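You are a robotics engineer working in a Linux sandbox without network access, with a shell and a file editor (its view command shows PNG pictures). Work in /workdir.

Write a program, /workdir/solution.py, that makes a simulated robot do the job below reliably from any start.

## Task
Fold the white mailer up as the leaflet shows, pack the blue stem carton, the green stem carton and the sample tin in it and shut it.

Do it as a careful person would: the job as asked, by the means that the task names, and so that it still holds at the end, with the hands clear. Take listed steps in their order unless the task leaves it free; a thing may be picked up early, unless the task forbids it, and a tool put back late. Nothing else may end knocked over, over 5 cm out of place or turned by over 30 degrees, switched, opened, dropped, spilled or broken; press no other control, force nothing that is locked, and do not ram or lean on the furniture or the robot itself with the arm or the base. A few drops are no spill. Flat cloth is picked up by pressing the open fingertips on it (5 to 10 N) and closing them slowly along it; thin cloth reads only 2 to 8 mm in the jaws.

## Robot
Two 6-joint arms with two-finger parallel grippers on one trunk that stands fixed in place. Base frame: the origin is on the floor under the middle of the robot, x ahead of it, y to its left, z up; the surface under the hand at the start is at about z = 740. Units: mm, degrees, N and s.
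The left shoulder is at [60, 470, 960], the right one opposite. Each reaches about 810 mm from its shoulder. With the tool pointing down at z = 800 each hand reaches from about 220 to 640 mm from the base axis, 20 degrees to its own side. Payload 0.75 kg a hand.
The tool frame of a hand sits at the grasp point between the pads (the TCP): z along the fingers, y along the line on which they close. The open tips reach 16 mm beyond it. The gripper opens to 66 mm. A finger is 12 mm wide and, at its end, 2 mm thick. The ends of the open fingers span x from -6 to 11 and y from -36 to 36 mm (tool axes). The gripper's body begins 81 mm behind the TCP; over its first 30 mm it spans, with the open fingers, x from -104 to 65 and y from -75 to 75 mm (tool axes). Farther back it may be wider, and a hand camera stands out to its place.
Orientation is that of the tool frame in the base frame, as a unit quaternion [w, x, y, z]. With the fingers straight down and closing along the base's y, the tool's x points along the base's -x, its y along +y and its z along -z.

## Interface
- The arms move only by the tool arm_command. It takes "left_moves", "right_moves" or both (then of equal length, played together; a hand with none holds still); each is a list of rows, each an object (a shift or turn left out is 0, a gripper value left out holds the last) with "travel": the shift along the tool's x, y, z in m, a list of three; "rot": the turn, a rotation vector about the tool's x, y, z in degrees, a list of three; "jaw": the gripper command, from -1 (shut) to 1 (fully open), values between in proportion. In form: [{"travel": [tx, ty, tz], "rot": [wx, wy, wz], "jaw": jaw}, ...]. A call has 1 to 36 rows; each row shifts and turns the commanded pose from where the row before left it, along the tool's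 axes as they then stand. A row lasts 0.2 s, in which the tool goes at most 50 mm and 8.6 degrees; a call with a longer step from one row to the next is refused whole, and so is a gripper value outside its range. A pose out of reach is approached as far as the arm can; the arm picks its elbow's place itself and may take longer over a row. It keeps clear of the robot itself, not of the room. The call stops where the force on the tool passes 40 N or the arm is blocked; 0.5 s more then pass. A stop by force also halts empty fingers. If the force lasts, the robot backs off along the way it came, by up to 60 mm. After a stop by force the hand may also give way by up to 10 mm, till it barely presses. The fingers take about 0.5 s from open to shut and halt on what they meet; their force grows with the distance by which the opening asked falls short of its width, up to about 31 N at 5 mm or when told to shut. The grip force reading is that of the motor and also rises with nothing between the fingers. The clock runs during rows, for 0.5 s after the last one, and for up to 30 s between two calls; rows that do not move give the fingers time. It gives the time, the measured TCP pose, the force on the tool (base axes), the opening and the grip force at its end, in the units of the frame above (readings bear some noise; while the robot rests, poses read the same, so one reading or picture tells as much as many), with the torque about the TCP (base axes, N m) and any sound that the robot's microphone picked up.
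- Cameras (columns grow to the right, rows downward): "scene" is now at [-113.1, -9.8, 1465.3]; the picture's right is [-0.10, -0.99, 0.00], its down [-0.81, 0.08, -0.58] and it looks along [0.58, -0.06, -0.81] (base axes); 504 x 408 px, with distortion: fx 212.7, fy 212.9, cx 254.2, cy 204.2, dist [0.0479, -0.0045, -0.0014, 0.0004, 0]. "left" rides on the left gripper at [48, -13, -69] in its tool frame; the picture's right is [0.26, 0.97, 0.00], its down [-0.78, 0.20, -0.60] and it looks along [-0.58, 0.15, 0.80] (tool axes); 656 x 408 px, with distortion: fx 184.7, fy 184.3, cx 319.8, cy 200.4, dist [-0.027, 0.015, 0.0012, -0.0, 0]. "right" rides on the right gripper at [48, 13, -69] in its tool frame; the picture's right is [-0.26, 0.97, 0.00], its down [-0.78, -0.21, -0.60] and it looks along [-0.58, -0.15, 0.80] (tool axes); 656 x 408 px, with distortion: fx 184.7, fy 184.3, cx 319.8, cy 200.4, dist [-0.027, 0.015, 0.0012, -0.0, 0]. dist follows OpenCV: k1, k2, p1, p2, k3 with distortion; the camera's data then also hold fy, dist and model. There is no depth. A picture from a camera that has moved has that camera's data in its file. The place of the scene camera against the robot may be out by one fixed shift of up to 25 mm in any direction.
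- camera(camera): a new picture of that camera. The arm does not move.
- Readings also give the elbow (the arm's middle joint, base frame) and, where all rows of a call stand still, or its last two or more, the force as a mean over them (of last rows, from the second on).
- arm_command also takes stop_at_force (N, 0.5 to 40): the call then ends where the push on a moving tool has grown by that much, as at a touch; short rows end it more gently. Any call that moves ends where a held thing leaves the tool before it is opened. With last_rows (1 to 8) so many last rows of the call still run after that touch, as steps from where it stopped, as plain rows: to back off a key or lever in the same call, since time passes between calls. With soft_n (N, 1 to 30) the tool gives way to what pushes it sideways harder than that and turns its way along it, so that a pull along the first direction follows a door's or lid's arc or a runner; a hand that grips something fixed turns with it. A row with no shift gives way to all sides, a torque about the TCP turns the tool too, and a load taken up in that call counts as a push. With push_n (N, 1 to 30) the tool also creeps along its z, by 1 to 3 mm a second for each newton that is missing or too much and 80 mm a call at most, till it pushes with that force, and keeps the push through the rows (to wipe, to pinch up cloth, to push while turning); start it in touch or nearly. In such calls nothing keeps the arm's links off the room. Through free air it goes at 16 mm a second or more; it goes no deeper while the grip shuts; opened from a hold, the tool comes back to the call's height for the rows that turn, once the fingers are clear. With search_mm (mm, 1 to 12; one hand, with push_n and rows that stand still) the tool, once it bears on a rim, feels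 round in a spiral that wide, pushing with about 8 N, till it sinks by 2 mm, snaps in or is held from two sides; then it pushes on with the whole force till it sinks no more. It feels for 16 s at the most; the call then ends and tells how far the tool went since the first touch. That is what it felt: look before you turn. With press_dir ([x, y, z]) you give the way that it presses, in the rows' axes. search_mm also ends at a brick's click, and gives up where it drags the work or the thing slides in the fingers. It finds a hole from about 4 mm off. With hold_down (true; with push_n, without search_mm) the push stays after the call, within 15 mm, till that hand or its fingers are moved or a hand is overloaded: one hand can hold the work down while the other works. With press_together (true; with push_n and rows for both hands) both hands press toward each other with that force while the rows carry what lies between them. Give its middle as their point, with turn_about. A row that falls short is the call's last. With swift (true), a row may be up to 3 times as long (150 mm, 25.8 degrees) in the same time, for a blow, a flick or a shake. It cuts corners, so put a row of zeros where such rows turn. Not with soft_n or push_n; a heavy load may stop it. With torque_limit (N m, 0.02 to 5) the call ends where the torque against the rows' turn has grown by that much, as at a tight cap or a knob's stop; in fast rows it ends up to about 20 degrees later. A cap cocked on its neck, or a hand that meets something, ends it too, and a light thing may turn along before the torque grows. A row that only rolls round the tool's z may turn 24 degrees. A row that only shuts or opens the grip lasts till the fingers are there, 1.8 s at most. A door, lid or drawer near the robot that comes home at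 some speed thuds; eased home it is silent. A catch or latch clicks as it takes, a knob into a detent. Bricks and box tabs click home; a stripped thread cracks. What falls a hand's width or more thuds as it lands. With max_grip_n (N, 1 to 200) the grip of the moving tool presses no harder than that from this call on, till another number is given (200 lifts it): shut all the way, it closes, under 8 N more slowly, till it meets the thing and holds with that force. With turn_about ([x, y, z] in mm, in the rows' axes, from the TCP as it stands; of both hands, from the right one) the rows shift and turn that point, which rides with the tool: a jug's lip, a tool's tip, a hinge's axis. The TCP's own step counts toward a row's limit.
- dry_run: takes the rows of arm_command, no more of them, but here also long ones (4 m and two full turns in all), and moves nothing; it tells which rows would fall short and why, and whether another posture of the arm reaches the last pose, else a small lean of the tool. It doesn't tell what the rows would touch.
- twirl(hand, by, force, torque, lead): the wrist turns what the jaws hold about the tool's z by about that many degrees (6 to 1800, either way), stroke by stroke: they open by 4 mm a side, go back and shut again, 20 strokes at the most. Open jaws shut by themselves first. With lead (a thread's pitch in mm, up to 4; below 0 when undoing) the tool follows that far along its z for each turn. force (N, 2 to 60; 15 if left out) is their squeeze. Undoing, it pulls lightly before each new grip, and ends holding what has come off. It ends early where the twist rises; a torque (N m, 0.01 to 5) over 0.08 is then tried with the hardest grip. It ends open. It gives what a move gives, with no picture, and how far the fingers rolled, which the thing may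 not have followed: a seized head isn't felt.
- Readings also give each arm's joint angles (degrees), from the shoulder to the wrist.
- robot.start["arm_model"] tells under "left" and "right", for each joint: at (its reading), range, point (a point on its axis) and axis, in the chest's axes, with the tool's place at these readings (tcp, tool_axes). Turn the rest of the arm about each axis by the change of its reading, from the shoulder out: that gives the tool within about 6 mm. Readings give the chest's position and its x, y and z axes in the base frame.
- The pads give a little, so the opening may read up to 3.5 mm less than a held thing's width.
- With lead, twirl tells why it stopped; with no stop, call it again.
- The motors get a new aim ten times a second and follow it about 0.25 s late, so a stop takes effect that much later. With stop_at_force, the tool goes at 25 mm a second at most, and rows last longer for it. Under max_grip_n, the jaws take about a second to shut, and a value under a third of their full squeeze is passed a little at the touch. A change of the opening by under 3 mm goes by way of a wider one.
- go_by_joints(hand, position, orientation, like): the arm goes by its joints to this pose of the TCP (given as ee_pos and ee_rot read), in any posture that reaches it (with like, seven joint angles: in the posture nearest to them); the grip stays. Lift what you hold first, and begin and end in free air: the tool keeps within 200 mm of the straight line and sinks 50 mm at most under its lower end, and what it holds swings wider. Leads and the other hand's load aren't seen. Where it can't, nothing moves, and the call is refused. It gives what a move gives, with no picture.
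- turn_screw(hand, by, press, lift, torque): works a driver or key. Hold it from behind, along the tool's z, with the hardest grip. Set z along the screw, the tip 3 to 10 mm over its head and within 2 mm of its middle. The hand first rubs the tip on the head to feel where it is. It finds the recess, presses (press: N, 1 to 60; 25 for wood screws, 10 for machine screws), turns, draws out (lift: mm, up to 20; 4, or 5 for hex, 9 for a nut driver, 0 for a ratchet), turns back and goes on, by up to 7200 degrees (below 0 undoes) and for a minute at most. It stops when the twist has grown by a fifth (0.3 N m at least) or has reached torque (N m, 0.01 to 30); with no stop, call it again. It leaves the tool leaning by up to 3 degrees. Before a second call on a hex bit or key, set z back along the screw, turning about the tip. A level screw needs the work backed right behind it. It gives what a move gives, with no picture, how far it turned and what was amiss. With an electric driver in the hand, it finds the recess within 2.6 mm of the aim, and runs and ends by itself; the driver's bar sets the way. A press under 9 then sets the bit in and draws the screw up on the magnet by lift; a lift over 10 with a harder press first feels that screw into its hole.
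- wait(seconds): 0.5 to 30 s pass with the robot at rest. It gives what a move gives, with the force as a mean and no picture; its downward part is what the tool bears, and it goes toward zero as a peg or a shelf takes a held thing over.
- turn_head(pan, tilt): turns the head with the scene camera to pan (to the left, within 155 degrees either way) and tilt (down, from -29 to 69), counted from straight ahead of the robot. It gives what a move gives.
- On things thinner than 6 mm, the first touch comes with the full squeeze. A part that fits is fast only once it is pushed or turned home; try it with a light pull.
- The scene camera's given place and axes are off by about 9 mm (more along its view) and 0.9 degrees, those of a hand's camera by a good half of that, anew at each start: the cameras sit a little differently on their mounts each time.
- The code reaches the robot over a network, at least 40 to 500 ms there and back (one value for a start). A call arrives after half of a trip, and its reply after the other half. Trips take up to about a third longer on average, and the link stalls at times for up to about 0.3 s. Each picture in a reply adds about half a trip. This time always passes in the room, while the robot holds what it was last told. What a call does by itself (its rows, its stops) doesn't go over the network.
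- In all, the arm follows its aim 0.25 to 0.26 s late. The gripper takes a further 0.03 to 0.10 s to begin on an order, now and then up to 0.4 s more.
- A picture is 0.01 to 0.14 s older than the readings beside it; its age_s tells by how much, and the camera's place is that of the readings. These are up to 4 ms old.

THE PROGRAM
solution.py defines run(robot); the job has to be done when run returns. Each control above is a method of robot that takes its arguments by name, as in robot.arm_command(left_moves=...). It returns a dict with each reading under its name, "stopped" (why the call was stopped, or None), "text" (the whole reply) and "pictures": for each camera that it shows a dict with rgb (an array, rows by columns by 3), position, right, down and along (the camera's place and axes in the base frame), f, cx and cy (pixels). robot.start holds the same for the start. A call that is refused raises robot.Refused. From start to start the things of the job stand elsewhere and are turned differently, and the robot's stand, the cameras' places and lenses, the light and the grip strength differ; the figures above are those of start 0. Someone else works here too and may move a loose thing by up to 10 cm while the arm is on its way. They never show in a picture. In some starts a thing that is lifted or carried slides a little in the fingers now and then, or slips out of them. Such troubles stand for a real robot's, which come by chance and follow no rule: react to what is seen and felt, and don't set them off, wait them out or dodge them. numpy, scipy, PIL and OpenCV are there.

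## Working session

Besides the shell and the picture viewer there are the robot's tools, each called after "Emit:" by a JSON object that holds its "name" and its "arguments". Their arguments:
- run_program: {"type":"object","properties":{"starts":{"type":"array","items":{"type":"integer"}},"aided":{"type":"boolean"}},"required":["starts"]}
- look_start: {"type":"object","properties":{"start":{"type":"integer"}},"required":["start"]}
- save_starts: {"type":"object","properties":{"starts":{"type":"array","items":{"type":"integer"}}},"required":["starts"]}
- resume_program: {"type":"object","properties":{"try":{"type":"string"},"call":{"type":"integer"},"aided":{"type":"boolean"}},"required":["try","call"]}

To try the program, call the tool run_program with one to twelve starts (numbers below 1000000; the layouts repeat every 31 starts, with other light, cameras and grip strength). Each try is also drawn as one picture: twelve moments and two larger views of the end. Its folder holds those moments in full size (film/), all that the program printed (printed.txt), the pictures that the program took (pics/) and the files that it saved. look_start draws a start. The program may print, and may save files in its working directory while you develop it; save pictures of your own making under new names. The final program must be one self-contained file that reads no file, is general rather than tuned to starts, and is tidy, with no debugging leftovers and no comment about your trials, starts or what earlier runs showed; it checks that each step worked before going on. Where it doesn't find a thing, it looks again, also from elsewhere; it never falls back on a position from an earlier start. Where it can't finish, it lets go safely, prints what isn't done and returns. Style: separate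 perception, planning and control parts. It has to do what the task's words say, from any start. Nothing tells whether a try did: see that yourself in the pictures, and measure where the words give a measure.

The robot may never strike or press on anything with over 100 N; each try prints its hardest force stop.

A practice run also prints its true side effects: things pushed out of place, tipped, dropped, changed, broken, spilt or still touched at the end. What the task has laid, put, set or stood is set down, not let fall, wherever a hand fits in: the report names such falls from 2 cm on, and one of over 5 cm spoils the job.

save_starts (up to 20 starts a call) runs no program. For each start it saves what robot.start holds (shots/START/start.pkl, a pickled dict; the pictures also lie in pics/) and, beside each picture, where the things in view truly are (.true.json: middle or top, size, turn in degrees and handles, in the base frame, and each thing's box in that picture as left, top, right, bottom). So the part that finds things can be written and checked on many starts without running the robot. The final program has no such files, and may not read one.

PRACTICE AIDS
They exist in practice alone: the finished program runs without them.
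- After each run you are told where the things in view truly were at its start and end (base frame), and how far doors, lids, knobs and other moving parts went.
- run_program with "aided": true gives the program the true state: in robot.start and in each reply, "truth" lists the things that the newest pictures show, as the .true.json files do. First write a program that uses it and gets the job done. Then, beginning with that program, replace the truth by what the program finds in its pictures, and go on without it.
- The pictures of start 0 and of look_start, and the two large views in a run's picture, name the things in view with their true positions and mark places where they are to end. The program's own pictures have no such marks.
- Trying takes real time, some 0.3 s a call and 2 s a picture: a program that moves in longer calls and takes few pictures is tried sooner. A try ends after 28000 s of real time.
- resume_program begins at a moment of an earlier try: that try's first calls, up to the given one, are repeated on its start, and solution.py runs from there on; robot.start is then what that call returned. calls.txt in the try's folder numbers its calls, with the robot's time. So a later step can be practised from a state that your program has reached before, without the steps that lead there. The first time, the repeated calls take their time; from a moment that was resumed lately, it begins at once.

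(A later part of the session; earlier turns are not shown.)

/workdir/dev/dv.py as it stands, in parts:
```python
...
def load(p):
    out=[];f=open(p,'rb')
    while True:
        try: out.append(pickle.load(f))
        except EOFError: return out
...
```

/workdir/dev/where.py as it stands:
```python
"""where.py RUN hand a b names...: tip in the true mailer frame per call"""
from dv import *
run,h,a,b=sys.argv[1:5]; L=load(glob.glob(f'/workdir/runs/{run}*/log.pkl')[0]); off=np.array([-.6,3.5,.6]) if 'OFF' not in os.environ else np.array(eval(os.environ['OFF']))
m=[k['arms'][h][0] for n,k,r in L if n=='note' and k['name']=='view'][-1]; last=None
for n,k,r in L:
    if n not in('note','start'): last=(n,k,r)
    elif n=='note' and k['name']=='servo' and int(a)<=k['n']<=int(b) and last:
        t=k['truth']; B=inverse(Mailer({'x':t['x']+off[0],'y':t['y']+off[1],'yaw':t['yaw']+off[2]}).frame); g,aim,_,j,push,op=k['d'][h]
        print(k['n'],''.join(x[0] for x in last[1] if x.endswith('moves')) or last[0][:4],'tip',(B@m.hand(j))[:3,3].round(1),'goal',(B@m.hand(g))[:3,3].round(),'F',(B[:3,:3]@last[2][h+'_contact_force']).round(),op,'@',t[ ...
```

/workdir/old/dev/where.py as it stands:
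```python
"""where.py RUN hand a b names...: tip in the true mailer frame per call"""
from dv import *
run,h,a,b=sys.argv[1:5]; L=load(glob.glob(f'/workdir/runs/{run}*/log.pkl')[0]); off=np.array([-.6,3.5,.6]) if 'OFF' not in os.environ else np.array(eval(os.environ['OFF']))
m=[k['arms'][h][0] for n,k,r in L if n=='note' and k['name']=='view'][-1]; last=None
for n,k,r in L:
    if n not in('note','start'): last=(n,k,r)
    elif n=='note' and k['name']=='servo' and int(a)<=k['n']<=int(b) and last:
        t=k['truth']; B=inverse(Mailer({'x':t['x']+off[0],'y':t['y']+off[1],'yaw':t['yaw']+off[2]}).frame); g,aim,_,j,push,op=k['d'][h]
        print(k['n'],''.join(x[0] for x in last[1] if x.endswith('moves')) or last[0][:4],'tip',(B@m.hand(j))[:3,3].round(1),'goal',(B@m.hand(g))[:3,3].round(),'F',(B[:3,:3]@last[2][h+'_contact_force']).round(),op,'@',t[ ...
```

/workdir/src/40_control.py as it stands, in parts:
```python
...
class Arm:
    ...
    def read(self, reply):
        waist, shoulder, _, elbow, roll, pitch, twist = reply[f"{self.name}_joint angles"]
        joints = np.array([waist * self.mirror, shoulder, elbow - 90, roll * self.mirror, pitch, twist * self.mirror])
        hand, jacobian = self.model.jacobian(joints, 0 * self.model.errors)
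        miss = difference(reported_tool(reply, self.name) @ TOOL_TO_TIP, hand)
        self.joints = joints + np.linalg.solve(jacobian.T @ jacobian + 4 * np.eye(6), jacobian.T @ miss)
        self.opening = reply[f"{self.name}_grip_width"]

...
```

Emit:
{"name": "run_program", "arguments": {"starts": [32,34,36,37,38,39], "aided": true}}

```text
start 32: the program ran to its end; ended at 715 s after 324 calls; force stops 1, the hardest at 40 N; side effects: none; picture: runs/064_start32/film.png
truly, at the start (base frame, mm): white mailer middle [319.0, -144.0, 741.0], turned -98.0 degrees; blue stem carton middle [356.0, 150.0, 749.0], turned 15.0 degrees; white mailer inside top [322.0, -144.0, 743.0], turned -98.0 degrees; green stem carton middle [297.0, -434.0, 749.0], turned -9.0 degrees; sample tin middle [468.0, -373.0, 748.0], turned -92.0 degrees; white mailer left front ear middle [251.0, -24.0, 741.0], turned to -0.0 degrees (shut 90.0, open 0.0); white mailer left outer wall middle [336.0, -25.0, 741.0], turned to -0.0 degrees (shut 90.0, open 0.0); white mailer left wall top middle [341.0, 10.0, 741.0], turned to 0.0 degrees (shut 90.0, open 0.0); white mailer front wall middle [234.0, -131.0, 741.0], turned to -0.0 degrees (shut 90.0, open 0.0); white mailer left inner wall middle [345.0, 44.0, 741.0], turned to 0.0 degrees (shut 90.0, open 0.0); white mailer left back ear middle [417.0, -48.0, 741.0], turned to 0.0 degrees (shut 90.0, open 0.0); white mailer back wall middle [403.0, -156.0, 741.0], turned to -0.0 degrees (shut 90.0, open 0.0); white mailer right inner wall middle [292.0, -331.0, 741.0], turned to 0.0 degrees (shut 90.0, open 0.0); white mailer right front ear middle [220.0, -239.0, 741.0], turned to -0.0 degrees (shut 90.0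, open 0.0); white mailer right outer wall middle [301.0, -262.0, 741.0], turned to -0.0 degrees (shut 90.0, open 0.0); white mailer right wall top middle [296.0, -297.0, 741.0], turned to 0.0 degrees (shut 90.0, open 0.0)
truly, at the end (base frame, mm): white mailer middle [405.0, 9.0, 741.0], turned -68.0 degrees; blue stem carton middle [557.0, 167.0, 749.0], turned 0.0 degrees; white mailer inside top [409.0, 10.0, 743.0], turned -68.0 degrees; green stem carton middle [297.0, -434.0, 749.0], turned -9.0 degrees; sample tin middle [468.0, -373.0, 748.0], turned -92.0 degrees; white mailer right lid wing middle [510.0, -58.0, 856.0], turned to 0.2 degrees (shut 90.0, open 0.0); white mailer left lid wing middle [437.0, 129.0, 856.0], turned to 0.0 degrees (shut 90.0, open 0.0); white mailer right inner wall middle [475.0, -167.0, 743.0], turned to 0.8 degrees (shut 90.0, open 0.0); white mailer left inner wall middle [336.0, 185.0, 742.0], turned to 0.1 degrees (shut 90.0, open 0.0); white mailer right wall top middle [462.0, -135.0, 742.0], turned to 1.1 degrees (shut 90.0, open 0.0); white mailer left wall top middle [349.0, 153.0, 742.0], turned to 0.4 degrees (shut 90.0, open 0.0); white mailer right back ear middle [471.0, -60.0, 775.0], turned to 84.2 degrees (shut 90.0, open 0.0); white mailer right front ear middle [400.0, -85.0, 777.0], turned to 90.3 degrees (shut 90.0, open 0.0); white mailer right outer wall middle [449.0, -103.0, 741.0], turned to -0.0 degrees (shut 90.0, open 0.0); white mailer left front ear middle [301.0, 83.0, 769.0], turned to -18.8 degrees (shut 90.0, open 0.0); white mailer left outer wall middle [361.0, 120.0, 742.0], turned to 0.4 degrees (shut 90.0, open 0.0)
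truly, parts that move: white mailer left front ear turns from 90 (shut) to 0 (open) degrees: -0 at the start, -43.1 to -0 on the way, -18.8 at the end; white mailer left outer wall turns from 90 (shut) to 0 (open) degrees: -0 at the start, -0.1 to 1.5 on the way, 0.4 at the end; white mailer left wall top turns from 90 (shut) to 0 (open) degrees: 0 at the start, -0.2 to 1.4 on the way, 0.4 at the end; white mailer front wall turns from 90 (shut) to 0 (open) degrees: -0 at the start, -0 to 152.6 on the way, 74.7 at the end; white mailer left inner wall turns from 90 (shut) to 0 (open) degrees: 0 at the start, 0 to 0.3 on the way, 0.1 at the end; white mailer left back ear turns from 90 (shut) to 0 (open) degrees: 0 at the start, -69.9 to 0.2 on the way, -33.4 at the end; white mailer back wall turns from 90 (shut) to 0 (open) degrees: -0 at the start, -0 to 160.1 on the way, 80.2 at the end; white mailer right inner wall turns from 90 (shut) to 0 (open) degrees: 0 at the start, -0.4 to 1.1 on the way, 0.8 at the end

start 34: the program ran to its end; ended at 1335 s after 580 calls; force stops 2, the hardest at 40 N; side effects: stem mailer left roll is still touched; picture: runs/064_start34/film.png
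truly, at the start (base frame, mm): white mailer middle [385.0, -112.0, 741.0], turned -122.0 degrees; blue stem carton middle [370.0, 134.0, 749.0], turned 9.0 degrees; white mailer inside top [389.0, -115.0, 743.0], turned -122.0 degrees; green stem carton middle [402.0, -448.0, 749.0], turned -3.0 degrees; sample tin middle [480.0, -391.0, 748.0], turned -89.0 degrees; white mailer front wall middle [313.0, -68.0, 741.0], turned to 0.0 degrees (shut 90.0, open 0.0); white mailer left front ear middle [371.0, 24.0, 741.0], turned to -0.0 degrees (shut 90.0, open 0.0); white mailer right front ear middle [257.0, -160.0, 741.0], turned to -0.0 degrees (shut 90.0, open 0.0); white mailer left outer wall middle [449.0, -11.0, 741.0], turned to -0.0 degrees (shut 90.0, open 0.0); white mailer right outer wall middle [322.0, -214.0, 741.0], turned to -0.0 degrees (shut 90.0, open 0.0); white mailer left wall top middle [467.0, 19.0, 741.0], turned to 0.0 degrees (shut 90.0, open 0.0); white mailer right lid wing middle [477.0, -287.0, 741.0], turned to 0.0 degrees (shut 90.0, open 0.0); white mailer right wall top middle [304.0, -244.0, 741.0], turned to 0.0 degrees (shut 90.0, open 0.0); white mailer back wall middle [458.0, -158.0, 741.0], turned to -0.0 degrees (shut 90.0, open 0.0); white mailer left inner wall middle [485.0, 48.0, 741.0], turned to 0.0 degrees (shut 90.0, open 0.0); white mailer right back ear middle [400.0, -249.0, 741.0], turned to 0.0 degrees (shut 90.0, open 0.0)
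truly, at the end (base frame, mm): white mailer middle [394.0, -3.0, 741.0], turned -81.0 degrees; blue stem carton middle [425.0, 1.0, 752.0], turned -82.0 degrees; white mailer inside top [398.0, -2.0, 743.0], turned -81.0 degrees; green stem carton middle [381.0, -5.0, 752.0], turned -80.0 degrees; sample tin middle [398.0, -5.0, 769.0], turned 0.0 degrees; white mailer left wall top middle [380.0, 81.0, 804.0], turned to 95.0 degrees (shut 90.0, open 0.0); white mailer left outer wall middle [380.0, 84.0, 773.0], turned to 89.6 degrees (shut 90.0, open 0.0); white mailer left inner wall middle [381.0, 78.0, 773.0], turned to 84.6 degrees (shut 90.0, open 0.0); white mailer left front ear middle [350.0, 76.0, 772.0], turned to 89.5 degrees (shut 90.0, open 0.0); white mailer lid middle [395.0, -3.0, 802.0], turned to 92.5 degrees (shut 90.0, open 0.0); white mailer back wall middle [447.0, 5.0, 773.0], turned to 90.0 degrees (shut 90.0, open 0.0); white mailer tuck flap middle [343.0, -11.0, 772.0], turned to 87.0 degrees (shut 90.0, open 0.0); white mailer front wall middle [340.0, -11.0, 773.0], turned to 89.8 degrees (shut 90.0, open 0.0); white mailer right wall top middle [407.0, -87.0, 805.0], turned to 82.7 degrees (shut 90.0, open 0.0); white mailer right outer wall middle [407.0, -90.0, 773.0], turned to 89.6 degrees (shut 90.0, open 0.0); white mailer right inner wall middle [406.0, -83.0, 774.0], turned to 96.6 degrees (shut 90.0, open 0.0)
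truly, parts that move: white mailer front wall turns from 90 (shut) to 0 (open) degrees: 0 at the start, 0 to 151 on the way, 89.8 at the end; white mailer left front ear turns from 90 (shut) to 0 (open) degrees: -0 at the start, -37.3 to 169.6 on the way, 89.5 at the end; white mailer right front ear turns from 90 (shut) to 0 (open) degrees: -0 at the start, -37.2 to 158 on the way, 89.5 at the end; white mailer left outer wall turns from 90 (shut) to 0 (open) degrees: -0 at the start, -0.3 to 90.4 on the way, 89.6 at the end; white mailer right outer wall turns from 90 (shut) to 0 (open) degrees: -0 at the start, -0.1 to 90.4 on the way, 89.6 at the end; white mailer left wall top turns from 90 (shut) to 0 (open) degrees: 0 at the start, -0.1 to 99 on the way, 95 at the end; white mailer right lid wing turns from 90 (shut) to 0 (open) degrees: 0 at the start, -0.3 to 148.4 on the way, 89.1 at the end; white mailer right wall top turns from 90 (shut) to 0 (open) degrees: 0 at the start, -0.3 to 99.6 on the way, 82.7 at the end

start 36: the program ran to its end; ended at 1517 s after 617 calls; force stops 1, the hardest at 40 N; side effects: none; picture: runs/064_start36/film.png
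truly, at the start (base frame, mm): white mailer middle [329.0, -128.0, 741.0], turned -75.0 degrees; blue stem carton middle [299.0, 137.0, 749.0], turned 9.0 degrees; white mailer inside top [332.0, -127.0, 743.0], turned -75.0 degrees; green stem carton middle [466.0, -429.0, 749.0], turned -2.0 degrees; sample tin middle [522.0, -264.0, 748.0], turned -117.0 degrees; white mailer left outer wall middle [297.0, -12.0, 741.0], turned to -0.0 degrees (shut 90.0, open 0.0); white mailer left wall top middle [288.0, 21.0, 741.0], turned to 0.0 degrees (shut 90.0, open 0.0); white mailer left inner wall middle [279.0, 54.0, 741.0], turned to 0.0 degrees (shut 90.0, open 0.0); white mailer left front ear middle [219.0, -46.0, 741.0], turned to -0.0 degrees (shut 90.0, open 0.0); white mailer left back ear middle [381.0, -1.0, 741.0], turned to 0.0 degrees (shut 90.0, open 0.0); white mailer front wall middle [246.0, -151.0, 741.0], turned to 0.0 degrees (shut 90.0, open 0.0); white mailer back wall middle [411.0, -106.0, 741.0], turned to -0.0 degrees (shut 90.0, open 0.0); white mailer left lid wing middle [466.0, 13.0, 741.0], turned to 0.0 degrees (shut 90.0, open 0.0); white mailer lid middle [492.0, -84.0, 741.0], turned to -0.0 degrees (shut 90.0, open 0.0); white mailer right outer wall middle [360.0, -244.0, 741.0], turned to -0.0 degrees (shut 90.0, open 0.0); white mailer right front ear middle [276.0, -255.0, 741.0], turned to -0.0 degrees (shut 90.0, open 0.0)
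truly, at the end (base frame, mm): white mailer middle [386.0, -9.0, 742.0], turned -83.0 degrees; white mailer inside top [390.0, -8.0, 743.0], turned -83.0 degrees; white mailer right wall top middle [397.0, -93.0, 805.0], turned to 82.3 degrees (shut 90.0, open 0.0); white mailer left wall top middle [376.0, 76.0, 804.0], turned to 94.9 degrees (shut 90.0, open 0.0); white mailer right outer wall middle [397.0, -97.0, 773.0], turned to 89.6 degrees (shut 90.0, open 0.0); white mailer left outer wall middle [376.0, 79.0, 773.0], turned to 89.6 degrees (shut 90.0, open 0.0); white mailer right inner wall middle [396.0, -89.0, 774.0], turned to 97.0 degrees (shut 90.0, open 0.0); white mailer right lid wing middle [398.0, -84.0, 779.0], turned to 91.0 degrees (shut 90.0, open 0.0); white mailer left lid wing middle [380.0, 69.0, 779.0], turned to 88.9 degrees (shut 90.0, open 0.0); white mailer left inner wall middle [376.0, 72.0, 773.0], turned to 84.5 degrees (shut 90.0, open 0.0); white mailer lid middle [388.0, -8.0, 802.0], turned to 92.8 degrees (shut 90.0, open 0.0); white mailer front wall middle [332.0, -15.0, 773.0], turned to 89.1 degrees (shut 90.0, open 0.0); white mailer tuck flap middle [336.0, -15.0, 772.0], turned to 86.6 degrees (shut 90.0, open 0.0)
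truly, parts that move: white mailer left outer wall turns from 90 (shut) to 0 (open) degrees: -0 at the start, -0.1 to 90.4 on the way, 89.6 at the end; white mailer left wall top turns from 90 (shut) to 0 (open) degrees: 0 at the start, -0.1 to 99.1 on the way, 94.9 at the end; white mailer left inner wall turns from 90 (shut) to 0 (open) degrees: 0 at the start, 0 to 108.2 on the way, 84.5 at the end; white mailer left front ear turns from 90 (shut) to 0 (open) degrees: -0 at the start, -53 to 168.9 on the way, 89.5 at the end; white mailer left back ear turns from 90 (shut) to 0 (open) degrees: 0 at the start, -66.6 to 149.9 on the way, 89.5 at the end; white mailer front wall turns from 90 (shut) to 0 (open) degrees: 0 at the start, 0 to 155.3 on the way, 89.1 at the end; white mailer back wall turns from 90 (shut) to 0 (open) degrees: -0 at the start, -0 to 159.2 on the way, 89.6 at the end; white mailer left lid wing turns from 90 (shut) to 0 (open) degrees: 0 at the start, -14.1 to 152.6 on the way, 88.9 at the end

start 37: the program ran to its end; ended at 829 s after 297 calls; force stops 2, the hardest at 40 N; side effects: none; picture: runs/064_start37/film.png
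truly, at the start (base frame, mm): white mailer middle [345.0, -142.0, 741.0], turned -120.0 degrees; blue stem carton middle [297.0, 92.0, 749.0], turned -9.0 degrees; white mailer inside top [349.0, -144.0, 743.0], turned -120.0 degrees; green stem carton middle [370.0, -379.0, 749.0], turned 35.0 degrees; sample tin middle [527.0, -376.0, 748.0], turned -98.0 degrees; white mailer left front ear middle [327.0, -6.0, 741.0], turned to -0.0 degrees (shut 90.0, open 0.0); white mailer front wall middle [271.0, -100.0, 741.0], turned to 0.0 degrees (shut 90.0, open 0.0); white mailer left outer wall middle [405.0, -38.0, 741.0], turned to -0.0 degrees (shut 90.0, open 0.0); white mailer left wall top middle [423.0, -8.0, 741.0], turned to 0.0 degrees (shut 90.0, open 0.0); white mailer left inner wall middle [440.0, 21.0, 741.0], turned to 0.0 degrees (shut 90.0, open 0.0); white mailer right front ear middle [218.0, -194.0, 741.0], turned to -0.0 degrees (shut 90.0, open 0.0); white mailer left back ear middle [472.0, -90.0, 741.0], turned to 0.0 degrees (shut 90.0, open 0.0); white mailer back wall middle [419.0, -185.0, 741.0], turned to -0.0 degrees (shut 90.0, open 0.0); white mailer right outer wall middle [285.0, -246.0, 741.0], turned to -0.0 degrees (shut 90.0, open 0.0); white mailer right wall top middle [268.0, -276.0, 741.0], turned to 0.0 degrees (shut 90.0, open 0.0); white mailer right back ear middle [363.0, -279.0, 741.0], turned to 0.0 degrees (shut 90.0, open 0.0)
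truly, at the end (base frame, mm): white mailer middle [406.0, 4.0, 741.0], turned -72.0 degrees; blue stem carton middle [560.0, 166.0, 749.0], turned -1.0 degrees; white mailer inside top [410.0, 6.0, 743.0], turned -72.0 degrees; green stem carton middle [370.0, -379.0, 749.0], turned 35.0 degrees; sample tin middle [527.0, -376.0, 748.0], turned -98.0 degrees; white mailer right lid wing middle [510.0, -67.0, 855.0], turned to -0.2 degrees (shut 90.0, open 0.0); white mailer left lid wing middle [446.0, 123.0, 855.0], turned to 0.0 degrees (shut 90.0, open 0.0); white mailer right inner wall middle [466.0, -175.0, 742.0], turned to 0.8 degrees (shut 90.0, open 0.0); white mailer left inner wall middle [346.0, 184.0, 742.0], turned to -0.0 degrees (shut 90.0, open 0.0); white mailer right wall top middle [455.0, -143.0, 742.0], turned to 0.8 degrees (shut 90.0, open 0.0); white mailer left wall top middle [357.0, 151.0, 742.0], turned to 0.4 degrees (shut 90.0, open 0.0); white mailer right back ear middle [468.0, -67.0, 776.0], turned to 83.9 degrees (shut 90.0, open 0.0); white mailer right front ear middle [397.0, -88.0, 777.0], turned to 89.6 degrees (shut 90.0, open 0.0); white mailer right outer wall middle [444.0, -110.0, 741.0], turned to -0.0 degrees (shut 90.0, open 0.0); white mailer left front ear middle [306.0, 84.0, 769.0], turned to -21.5 degrees (shut 90.0, open 0.0); white mailer left back ear middle [440.0, 127.0, 769.0], turned to -28.7 degrees (shut 90.0, open 0.0)
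truly, parts that move: white mailer left front ear turns from 90 (shut) to 0 (open) degrees: -0 at the start, -45.7 to -0 on the way, -21.5 at the end; white mailer front wall turns from 90 (shut) to 0 (open) degrees: 0 at the start, 0 to 153.2 on the way, 75.9 at the end; white mailer left outer wall turns from 90 (shut) to 0 (open) degrees: -0 at the start, -0.1 to 0.9 on the way, 0.1 at the end; white mailer left wall top turns from 90 (shut) to 0 (open) degrees: 0 at the start, -0.1 to 1.3 on the way, 0.4 at the end; white mailer left inner wall turns from 90 (shut) to 0 (open) degrees: 0 at the start, -0.1 to 0.1 on the way, -0 at the end; white mailer right front ear turns from 90 (shut) to 0 (open) degrees: -0 at the start, -45.7 to 153.6 on the way, 89.6 at the end; white mailer left back ear turns from 90 (shut) to 0 (open) degrees: 0 at the start, -60.9 to 0 on the way, -28.7 at the end; white mailer back wall turns from 90 (shut) to 0 (open) degrees: -0 at the start, -0 to 157.5 on the way, 78.9 at the end

start 38: the program ran to its end; ended at 622 s after 279 calls; force stops 1, the hardest at 40 N; side effects: none; picture: runs/064_start38/film.png
truly, at the start (base frame, mm): white mailer middle [378.0, -164.0, 741.0], turned -84.0 degrees; blue stem carton middle [390.0, 145.0, 749.0], turned 8.0 degrees; white mailer inside top [382.0, -164.0, 743.0], turned -84.0 degrees; green stem carton middle [299.0, -434.0, 749.0], turned 37.0 degrees; sample tin middle [612.0, -297.0, 748.0], turned -123.0 degrees; white mailer left front ear middle [283.0, -65.0, 741.0], turned to -0.0 degrees (shut 90.0, open 0.0); white mailer left wall top middle [361.0, -10.0, 741.0], turned to 0.0 degrees (shut 90.0, open 0.0); white mailer left inner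 wall middle [357.0, 24.0, 741.0], turned to 0.0 degrees (shut 90.0, open 0.0); white mailer left outer wall middle [365.0, -45.0, 741.0], turned to -0.0 degrees (shut 90.0, open 0.0); white mailer front wall middle [294.0, -174.0, 741.0], turned to 0.0 degrees (shut 90.0, open 0.0); white mailer left back ear middle [450.0, -47.0, 741.0], turned to 0.0 degrees (shut 90.0, open 0.0); white mailer right inner wall middle [399.0, -352.0, 741.0], turned to 0.0 degrees (shut 90.0, open 0.0); white mailer right wall top middle [395.0, -318.0, 741.0], turned to 0.0 degrees (shut 90.0, open 0.0); white mailer back wall middle [463.0, -155.0, 741.0], turned to -0.0 degrees (shut 90.0, open 0.0); white mailer right outer wall middle [392.0, -283.0, 741.0], turned to -0.0 degrees (shut 90.0, open 0.0); white mailer right front ear middle [307.0, -282.0, 741.0], turned to -0.0 degrees (shut 90.0, open 0.0)
truly, at the end (base frame, mm): white mailer middle [387.0, -1.0, 742.0], turned -83.0 degrees; blue stem carton middle [554.0, 175.0, 749.0], turned 1.0 degrees; white mailer inside top [391.0, -1.0, 743.0], turned -83.0 degrees; green stem carton middle [299.0, -434.0, 749.0], turned 37.0 degrees; sample tin middle [612.0, -297.0, 748.0], turned -123.0 degrees; white mailer left inner wall middle [362.0, 186.0, 742.0], turned to 0.0 degrees (shut 90.0, open 0.0); white mailer right inner wall middle [411.0, -189.0, 742.0], turned to -0.1 degrees (shut 90.0, open 0.0); white mailer left wall top middle [367.0, 152.0, 742.0], turned to 0.5 degrees (shut 90.0, open 0.0); white mailer right wall top middle [407.0, -155.0, 742.0], turned to 0.3 degrees (shut 90.0, open 0.0); white mailer right front ear middle [336.0, -116.0, 771.0], turned to 22.3 degrees (shut 90.0, open 0.0);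 white mailer right back ear middle [470.0, -99.0, 768.0], turned to 14.3 degrees (shut 90.0, open 0.0); white mailer left outer wall middle [371.0, 118.0, 742.0], turned to -0.1 degrees (shut 90.0, open 0.0); white mailer left front ear middle [302.0, 97.0, 766.0], turned to 0.0 degrees (shut 90.0, open 0.0); white mailer right outer wall middle [402.0, -120.0, 742.0], turned to 0.0 degrees (shut 90.0, open 0.0); white mailer right lid wing middle [531.0, -84.0, 826.0], turned to 0.1 degrees (shut 90.0, open 0.0); white mailer left back ear middle [447.0, 116.0, 764.0], turned to 0.1 degrees (shut 90.0, open 0.0)
truly, parts that move: white mailer left front ear turns from 90 (shut) to 0 (open) degrees: -0 at the start, -0 to -0 on the way, 0 at the end; white mailer left wall top turns from 90 (shut) to 0 (open) degrees: 0 at the start, -0.2 to 1.5 on the way, 0.5 at the end; white mailer left inner wall turns from 90 (shut) to 0 (open) degrees: 0 at the start, 0 to 0.2 on the way, 0 at the end; white mailer left outer wall turns from 90 (shut) to 0 (open) degrees: -0 at the start, -0.1 to 0.2 on the way, -0.1 at the end; white mailer front wall turns from 90 (shut) to 0 (open) degrees: 0 at the start, 0 to 94.8 on the way, 53.8 at the end; white mailer left back ear turns from 90 (shut) to 0 (open) degrees: 0 at the start, 0 to 0.2 on the way, 0.1 at the end; white mailer right inner wall turns from 90 (shut) to 0 (open) degrees: 0 at the start, -0.2 to 0.1 on the way, -0.1 at the end; white mailer right wall top turns from 90 (shut) to 0 (open) degrees: 0 at the start, -0.1 to 0.4 on the way, 0.3 at the end

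start 39: the program ran to its end; ended at 1335 s after 550 calls; force stops 1, the hardest at 40 N; side effects: none; picture: runs/064_start39/film.png
truly, at the start (base frame, mm): white mailer middle [340.0, -95.0, 741.0], turned -98.0 degrees; blue stem carton middle [369.0, 170.0, 749.0], turned 7.0 degrees; white mailer inside top [344.0, -95.0, 743.0], turned -98.0 degrees; green stem carton middle [343.0, -398.0, 749.0], turned 9.0 degrees; sample tin middle [441.0, -378.0, 748.0], turned -60.0 degrees; white mailer left outer wall middle [357.0, 24.0, 741.0], turned to -0.0 degrees (shut 90.0, open 0.0); white mailer left wall top middle [362.0, 59.0, 741.0], turned to 0.0 degrees (shut 90.0, open 0.0); white mailer left back ear middle [438.0, 1.0, 741.0], turned to 0.0 degrees (shut 90.0, open 0.0); white mailer left front ear middle [272.0, 25.0, 741.0], turned to -0.0 degrees (shut 90.0, open 0.0); white mailer left inner wall middle [367.0, 93.0, 741.0], turned to 0.0 degrees (shut 90.0, open 0.0); white mailer back wall middle [425.0, -107.0, 741.0], turned to -0.0 degrees (shut 90.0, open 0.0); white mailer front wall middle [255.0, -82.0, 741.0], turned to 0.0 degrees (shut 90.0, open 0.0); white mailer right inner wall middle [313.0, -282.0, 741.0], turned to 0.0 degrees (shut 90.0, open 0.0); white mailer left lid wing middle [522.0, -19.0, 741.0], turned to 0.0 degrees (shut 90.0, open 0.0); white mailer right back ear middle [408.0, -214.0, 741.0], turned to 0.0 degrees (shut 90.0, open 0.0); white mailer right wall top middle [318.0, -248.0, 741.0], turned to 0.0 degrees (shut 90.0, open 0.0)
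truly, at the end (base frame, mm): white mailer middle [397.0, -9.0, 741.0], turned -82.0 degrees; blue stem carton middle [430.0, -4.0, 752.0], turned -82.0 degrees; white mailer inside top [401.0, -9.0, 743.0], turned -82.0 degrees; green stem carton middle [383.0, -10.0, 752.0], turned -82.0 degrees; sample tin middle [402.0, -8.0, 769.0], turned 25.0 degrees; white mailer right lid wing middle [475.0, -100.0, 857.0], turned to -0.0 degrees (shut 90.0, open 0.0); white mailer left lid wing middle [427.0, 73.0, 859.0], turned to 88.5 degrees (shut 90.0, open 0.0); white mailer right wall top middle [409.0, -94.0, 805.0], turned to 81.5 degrees (shut 90.0, open 0.0); white mailer left wall top middle [386.0, 75.0, 805.0], turned to 80.8 degrees (shut 90.0, open 0.0); white mailer left outer wall middle [385.0, 78.0, 773.0], turned to 89.6 degrees (shut 90.0, open 0.0); white mailer right outer wall middle [409.0, -97.0, 773.0], turned to 89.6 degrees (shut 90.0, open 0.0); white mailer left inner wall middle [386.0, 71.0, 775.0], turned to 98.5 degrees (shut 90.0, open 0.0); white mailer right inner wall middle [408.0, -90.0, 775.0], turned to 97.8 degrees (shut 90.0, open 0.0); white mailer tuck flap middle [442.0, -3.0, 921.0], turned to 70.8 degrees (shut 90.0, open 0.0); white mailer lid middle [461.0, 0.0, 856.0], turned to -3.1 degrees (shut 90.0, open 0.0); white mailer back wall middle [453.0, -1.0, 773.0], turned to 86.4 degrees (shut 90.0, open 0.0)
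truly, parts that move: white mailer left outer wall turns from 90 (shut) to 0 (open) degrees: -0 at the start, -0.1 to 90.4 on the way, 89.6 at the end; white mailer left wall top turns from 90 (shut) to 0 (open) degrees: 0 at the start, -0.1 to 99.3 on the way, 80.8 at the end; white mailer left back ear turns from 90 (shut) to 0 (open) degrees: 0 at the start, -70.3 to 154.8 on the way, 89.5 at the end; white mailer left front ear turns from 90 (shut) to 0 (open) degrees: -0 at the start, -48.8 to 165.6 on the way, 89.5 at the end; white mailer left inner wall turns from 90 (shut) to 0 (open) degrees: 0 at the start, 0 to 109.4 on the way, 98.5 at the end; white mailer back wall turns from 90 (shut) to 0 (open) degrees: -0 at the start, -0 to 160.1 on the way, 86.4 at the end; white mailer front wall turns from 90 (shut) to 0 (open) degrees: 0 at the start, 0 to 154.1 on the way, 89.3 at the end; white mailer right inner wall turns from 90 (shut) to 0 (open) degrees: 0 at the start, 0 to 108.9 on the way, 97.8 at the end
```

```bash
cd /workdir && for d in runs/064_*; do echo == $d; grep -v "look\|spot" $d/out.txt | sed 's/ real[0-9]*//; s/the //g' | cut -c1-200 | tr '\n' '|' ; echo; done
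```

```text
== runs/064_start32
# 0 find mailer t0|  >> 9 right hand out of reach, approached as far as arm can: row 14 (row 14: arm would meet robot's body; short by 2.0 mm and 4.0 degrees)|STOP 10 stopped (right hand): arm was blocked (hand on robot's body); commanded pose is now|STOP 11 stopped (right hand): arm was blocked (hand on robot's body); commanded pose is now|STOP 12 stopped (right hand): arm was blocked (hand on robot's body); commanded pose is now|  >> 13 right hand out of reach, approached as far as arm can: row 1 (row 1: arm would meet robot's body; short by 5.0 mm and 3.0 degrees)|STOP 14 stopped (right hand): arm was blocked (hand on robot's body); commanded pose is now|STOP 15 stopped (right hand): arm was blocked (hand on robot's body); commanded pose is now|  !! 27 right far -63|  !! 29 right far -63|  !! 35 left far -59|  !! 37 left far -59|# 54 put blue stem carton aside t126|# 72 put green stem carton aside t152|# 74 put sample tin aside t156|# 75 lay blank straight t156|# 97 raise back wall t200|STOP 108 stopped in row 6 (left hand): force on tool passed its limit at 40 N (readings are |# 139 raise front wall t277|# 182 stand back wall up t363|  !! 191 right far -63|  !! 192 right far -63|# 208 stand front wall up t416|# 224 fold right back ear in t459|# 242 fold right front ear in t512|# 253 fold right front ear in t542|# 270 lock right side wall t588|Trouble while trying to lock right side wall: right hand cannot reach that far|  at ['do:59', 'close_side:241', 'right_walls:227', 'approach:138', 'route:169']|# 284 lock right side wall t621|Trouble while trying to lock right side wall: right hand cannot reach that far|  at ['do:59', 'close_side:241', 'right_walls:227', 'approach:138', 'route:169']|# 304 lock right side wall t668|Trouble while trying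 to lock right side wall: right hand cannot reach that far|  at ['do:59', 'close_side:241', 'right_walls:227', 'approach:138', 'route:169']|# 324 EXC StepFailed('3 attempts were not enough') ['dv.py:75', '70_job.py:64']|
== runs/064_start34
# 0 find mailer t0|  !! 8 right far -57|  !! 10 right far -57|  !! 31 left far -61|  !! 33 left far -61|  !! 35 left far -62|  !! 37 left far -62|# 46 put blue stem carton aside t123|# 64 put green stem carton aside t149|# 66 put sample tin aside t153|# 67 lay blank straight t153|# 90 raise back wall t197|STOP 101 stopped in row 6 (left hand): force on tool passed its limit at 40 N (readings are |# 122 raise front wall t265|STOP 136 stopped in row 8 (left hand): force on tool passed its limit at 40 N (readings are |# 177 stand back wall up t365|  !! 186 right far -57|  !! 187 right far -57|# 201 stand front wall up t418|# 217 fold right back ear in t461|# 235 fold right front ear in t515|# 245 lock right side wall t546|  >> 281 heard: click, click|# 288 fold left back ear in t656|# 319 fold left front ear in t742|# 329 lock left side wall t772|  >> 352 heard: click, click|# 359 bend lid back t850|# 368 pack blue stem carton t882|# 393 push blue stem carton to back t926|# 405 pack green stem carton t942|# 428 pack sample tin t982|# 449 crease tuck flap t1018|# 478 fold left wing in t1095|# 491 fold right wing in t1132|  !! 511 right far -61|  !! 512 right far -61|# 524 lower lid t1200|  !! 536 right far -60|  !! 537 right far -60|# 545 tuck flap in t1254|# 556 tuck flap in t1281|# 568 tuck flap in t1307|# 580 EXC StepFailed('3 attempts were not enough') ['dv.py:75', '70_job.py:64']|
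== runs/064_start36
# 0 find mailer t0|  !! 8 right far -60|  !! 10 right far -60|  !! 31 left far -57|  !! 33 left far -57|  !! 44 left far -57|  !! 46 left far -57|# 48 put blue stem carton aside t134|# 67 put green stem carton aside t165|# 69 put sample tin aside t169|# 85 lay blank straight t193|# 101 raise back wall t227|STOP 112 stopped in row 6 (left hand): force on tool passed its limit at 40 N (readings are |# 143 raise front wall t317|# 186 stand back wall up t409|# 210 stand front wall up t466|# 228 fold right back ear in t514|# 246 fold right front ear in t571|# 256 lock right side wall t605|STOP 289 stopped in row 3 (right hand): held thing left tool; commanded pose is now meas|  >> 296 heard: click, click|# 303 fold left back ear in t728|# 326 fold left front ear in t802|# 336 lock left side wall t834|  >> 360 heard: click, click|# 367 bend lid back t918|# 381 pack blue stem carton t963|# 405 push blue stem carton to back t1012|# 415 pack green stem carton t1027|# 440 pack sample tin t1075|# 473 crease tuck flap t1134|# 502 fold left wing in t1214|# 515 fold right wing in t1252|  !! 535 right far -62|# 544 fold right wing in t1322|# 560 lower lid t1356|# 584 tuck flap in t1417|# 596 press lid home t1446|# 617 ALL DONE t1517|
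== runs/064_start37
# 0 find mailer t0|  !! 26 left far -63|  !! 28 left far -63|  !! 32 left far -60|  !! 34 left far -60|  !! 36 left far -62|  !! 38 left far -62|# 47 put blue stem carton aside t150|# 66 put green stem carton aside t186|# 68 put sample tin aside t191|# 69 lay blank straight t191|# 86 raise back wall t232|STOP 97 stopped in row 5 (left hand): force on tool passed its limit at 40 N (readings are |# 128 raise front wall t337|# 161 stand back wall up t422|# 184 stand front wall up t482|# 201 fold right back ear in t531|# 219 fold right front ear in t594|STOP 223 stopped in row 12 (left hand): force on tool passed its limit at 40 N (readings are|# 233 fold right front ear in t633|# 243 lock right side wall t675|Trouble while trying to lock right side wall: right hand cannot reach that far|  at ['do:59', 'close_side:241', 'right_walls:227', 'approach:138', 'route:169']|# 257 lock right side wall t715|Trouble while trying to lock right side wall: right hand cannot reach that far|  at ['do:59', 'close_side:241', 'right_walls:227', 'approach:138', 'route:169']|# 277 lock right side wall t771|Trouble while trying to lock right side wall: right hand cannot reach that far|  at ['do:59', 'close_side:241', 'right_walls:227', 'approach:138', 'route:169']|# 297 EXC StepFailed('3 attempts were not enough') ['dv.py:75', '70_job.py:64']|
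== runs/064_start38
# 0 find mailer t0|  !! 8 right far -56|  !! 10 right far -56|  !! 31 left far -65|  !! 33 left far -65|# 46 put blue stem carton aside t140|# 65 put green stem carton aside t170|# 67 put sample tin aside t175|# 68 lay blank straight t175|# 91 raise back wall t225|STOP 102 stopped in row 7 (left hand): force on tool passed its limit at 40 N (readings are |# 153 raise front wall t351|# 217 stand back wall up t483|  !! 225 right far -61|Trouble while trying to stand back wall up: right hand cannot reach that far|  at ['do:59', 'crease_wall:171', 'move:208', 'follow:201']|  !! 227 right far -61|# 239 stand back wall up t533|  !! 245 right far -63|Trouble while trying to stand back wall up: right hand cannot reach that far|  at ['do:59', 'crease_wall:171', 'move:208', 'follow:201']|  !! 247 right far -63|# 259 stand back wall up t577|  !! 265 right far -62|Trouble while trying to stand back wall up: right hand cannot reach that far|  at ['do:59', 'crease_wall:171', 'move:208', 'follow:201']|  !! 267 right far -62|# 279 EXC StepFailed('3 attempts were not enough') ['dv.py:75', '70_job.py:64']|
== runs/064_start39
# 0 find mailer t0|  !! 33 left far -65|  !! 35 left far -65|  !! 37 left far -62|  !! 39 left far -62|# 48 put blue stem carton aside t137|# 65 put green stem carton aside t163|# 67 put sample tin aside t167|# 68 lay blank straight t167|# 84 raise back wall t199|STOP 95 stopped in row 4 (left hand): force on tool passed its limit at 40 N (readings are |# 126 raise front wall t287|# 170 stand back wall up t380|# 195 stand front wall up t436|# 212 fold right back ear in t483|# 230 fold right front ear in t541|# 240 lock right side wall t573|  >> 277 heard: click, click|# 284 fold left back ear in t691|# 315 fold left front ear in t780|# 325 lock left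 side wall t812|  >> 350 heard: click, click|# 357 bend lid back t894|# 367 pack blue stem carton t927|# 393 push blue stem carton to back t978|# 402 pack green stem carton t991|# 424 pack sample tin t1032|# 445 crease tuck flap t1071|# 472 fold left wing in t1150|# 485 fold right wing in t1187|  !! route short right 7 4|Trouble while trying to fold right wing in: left hand cannot reach that far|  at ['do:59', 'fold_wing:354', 'hold_by_front:204', 'move:208', 'follow:201']|  !! route short left 10 4|# 510 fold right wing in t1246|Trouble while trying to fold right wing in: left hand cannot reach that far|  at ['do:59', 'fold_wing:354', 'hold_by_front:204', 'move:208', 'follow:201']|  !! route short left 10 4|# 530 fold right wing in t1291|Trouble while trying to fold right wing in: left hand cannot reach that far|  at ['do:59', 'fold_wing:354', 'hold_by_front:204', 'move:208', 'follow:201']|  !! route short left 11 4|# 550 EXC StepFailed('3 attempts were not enough') ['dv.py:75', '70_job.py:64']|
```

```bash
cd /workdir/dev && cat > drift.py <<'EOF'
"""drift.py RUN: calls at which the true mailer moved"""
from dv import *
import re
for d in sorted(glob.glob(f'/workdir/runs/{sys.argv[1]}*')):
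    if os.path.exists(d+'/servo.pkl'): S=pickle.load(open(d+'/servo.pkl','rb'))
    else:
        S=[(k['n'],k['truth']) for n,k,r in load(d+'/log.pkl') if n=='note' and k['name']=='servo']; pickle.dump(S,open(d+'/servo.pkl','wb'))
    st={int(m[1]):''.join(w[:2] for w in m[2].split() if w!='the') for m in re.finditer(r'# (\d+) (.*?) t\d',open(d+'/out.txt').read())}
    out=[];last=None;on=False;pl=None
    for n,t in S:
        lab=[v for k,v in st.items() if k<n][-1]
        if 'x' not in t: continue
        p=np.array([t['x'],t['y'],t['yaw']])
        if lab[:2] in('fi','la') or lab.endswith('as'): continue
        if last is None or abs(p-last)[:2].max()>=4 or abs(p-last)[2]>=2:
            out.append((f'[{lab}] ' if lab!=pl else '')+f'{n}:{p[0]:.0f},{p[1]:.0f},{p[2]:.0f}'); last=p; pl=lab
    print(d[-8:],' '.join(out))
EOF
python3 drift.py 064
```

```text
_start32 [rabawa] 98:380,-14,-90 122:383,-12,-87 [foribaeain] 225:385,-8,-86 [forifreain] 245:401,1,-75 246:406,6,-70 263:407,7,-68
_start34 [rabawa] 91:382,-3,-88 [rafrwa] 170:386,-3,-87 [forifreain] 238:390,1,-84 [lorisiwa] 265:392,1,-82 [lolesiwa] 336:390,-3,-82 [pagrstca] 421:394,-4,-81 [crtufl] 459:398,-3,-81 470:395,-7,-81 [tuflin] 550:394,-3,-81
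_start36 [rabawa] 102:377,-13,-90 [rafrwa] 180:378,-14,-88 [forifreain] 249:381,-10,-86 [lorisiwa] 277:383,-10,-84 [folefreain] 331:379,-12,-84 [publstcatoba] 409:384,-14,-83 [pagrstca] 434:388,-12,-83 [crtufl] 484:392,-11,-84 495:389,-15,-83 [foriwiin] 551:389,-11,-83
_start37 [rabawa] 87:385,-10,-90 101:387,-10,-88 [forifreain] 222:398,-2,-80 223:409,5,-72
_start38 [rabawa] 92:382,-7,-88 115:386,-7,-86 135:388,-6,-84 [rafrwa] 154:384,-7,-85 210:388,-7,-83 [stbawaup] 229:387,-3,-82
_start39 [rabawa] 85:386,-11,-90 [rafrwa] 165:390,-10,-89 [forifreain] 233:394,-6,-85 [lorisiwa] 260:396,-7,-83 [folebaeain] 307:392,-7,-82 [pagrstca] 417:396,-9,-82
```

```bash
cd /workdir/dev && grep -A4 "# 224 \|# 242 " ../runs/064_start32/out.txt | cut -c1-150; OFF=0,0,0 python3 where.py 064_start32 right 244 248 front back "right front ear" "right back ear"; grep -A4 "# 201 \|# 219 " ../runs/064_start37/out.txt| cut -c1-150;  OFF=0,0,0 python3 where.py 064_start37 right 221 225 front back "right front ear" "right back ear"; OFF=0,0,0 python3 where.py 064_start37 left 221 223;  OFF=0,0,0 python3 where.py 064_start39 right 232 235 front back "right front ear" "right back ear"
```

```text
# 224 fold the right back ear in t459 real465
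230 look 0.76 @387,-4,-86.1 err 2,4,-0
242 look 0.92 @388,-4,-86.1 err 3,4,-0 front 90 back 80 Rbe 84
# 242 fold the right front ear in t512 real522
253 look 0.85 @410,10,-70.2 err 4,4,-0 front 90 back 80 Rfe 5
# 253 fold the right front ear in t542 real569
258 look 0.88 @408,9,-69.6 err 3,4,0
270 look 0.89 @411,10,-68.2 err 4,4,-0 front 75 back 80 Rfe 90
244 r tip [103.5 -86.4  28.4] goal [104. -89.  26.] F [ 6. -7.  6.] 0.0 @ 385.0 -8.0 -86.0 0 89.6 79.4 -14.8 84.4
245 r tip [ 89.5 -47.9  26.5] goal [ 49. -58.  30.] F [  9. -13.   6.] 0.0 @ 401.0 1.0 -75.0 0 94.3 79.7 34.2 84.3
246 r tip [ 43.9 -73.   29.5] goal [ 47. -69.  30.] F [  6. -11.   4.] 0.0 @ 406.0 6.0 -70.0 0 89.8 79.9 6.3 84.3
247 wait tip [ 43.4 -72.4  29.6] goal [ 47. -69.  30.] F [ 4. -8.  3.] 0.0 @ 406.0 6.0 -70.0 0 89.8 79.9 6.3 84.3
248 r tip [101.3 -69.8  26.8] goal [ 99. -70.  25.] F [-3.  8. -9.] 0.0 @ 406.0 6.0 -70.0 0 89.8 79.9 6.3 84.3
# 201 fold the right back ear in t531 real527
207 look 0.85 @388,-4,-87.8 err 2,4,0
219 look 0.90 @388,-4,-87.9 err 2,4,0 front 91 back 78 Rbe 83
# 219 fold the right front ear in t594 real591
STOP 223 stopped in row 12 (left hand): the force on the tool passed its limit at 40 N (the readings are
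233 look 0.89 @411,9,-71.6 err 2,5,0 front 91 back 79 Rfe 9
# 233 fold the right front ear in t633 real660
243 look 0.90 @411,8,-71.3 err 2,5,1 front 76 back 79 Rfe 88
221 r tip [ 97.6 -92.6  30. ] goal [ 98. -93.  27.] F [ 7. -7.  6.] 0.0 @ 386.0 -8.0 -88.0 0 90.7 77.9 -21.5 84.1
222 r tip [ 96.  -44.2  25.7] goal [ 49. -52.  30.] F [ 12. -15.   9.] 0.0 @ 398.0 -2.0 -80.0 0 95.4 78.4 34.5 84.1
223 r tip [ 74.9 -59.2  27.7] goal [ 45. -71.  30.] F [-3.  7. -0.] 0.0 @ 409.0 5.0 -72.0 0 93.2 78.8 8.6 84.0
224 go_b tip [ 75.6 -59.   27.3] goal [ 45. -71.  30.] F [-3.  5.  1.] 0.0 @ 409.0 5.0 -72.0 0 92.6 78.8 10.1 84.0
225 go_b tip [ 50.  -70.1  29. ] goal [ 45. -71.  30.] F [  6. -12.   4.] 0.0 @ 409.0 5.0 -72.0 0 90.9 78.8 9.7 84.0
221 r tip [-60.  -12.9   8.4] goal [-56. -10.   9.] F [-1. -0. 22.] 28.8 @ 386.0 -8.0 -88.0 0
222 r tip [-58.9 -14.1   8.6] goal [-53. -15.   9.] F [-6.  1. 22.] 29.2 @ 398.0 -2.0 -80.0 0
223 r tip [-58.5 -16.1   9.5] goal [-52. -20.   9.] F [-4. -2.  4.] 29.9 @ 409.0 5.0 -72.0 0
232 r tip [ 98.4 -97.5  30.2] goal [  99. -100.   27.] F [ 6. -6.  5.] 0.0 @ 388.0 -9.0 -88.0 0 90.7 79.9 -22.3 84.5
233 r tip [103.2 -31.1  28.2] goal [ 55. -45.  30.] F [ 8. -8.  6.] 0.0 @ 394.0 -6.0 -85.0 0 92.8 80.0 63.9 84.5
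234 r tip [ 54.3 -48.5  29.9] goal [ 55. -45.  30.] F [ 9. -8.  3.] 0.0 @ 394.0 -6.0 -85.0 0 74.9 80.0 162.5 84.5
235 wait tip [ 52.3 -48.5  30.2] goal [ 54. -45.  30.] F [ 6. -5.  3.] 0.0 @ 394.0 -7.0 -85.0 0 74.9 80.0 162.7 84.5
```

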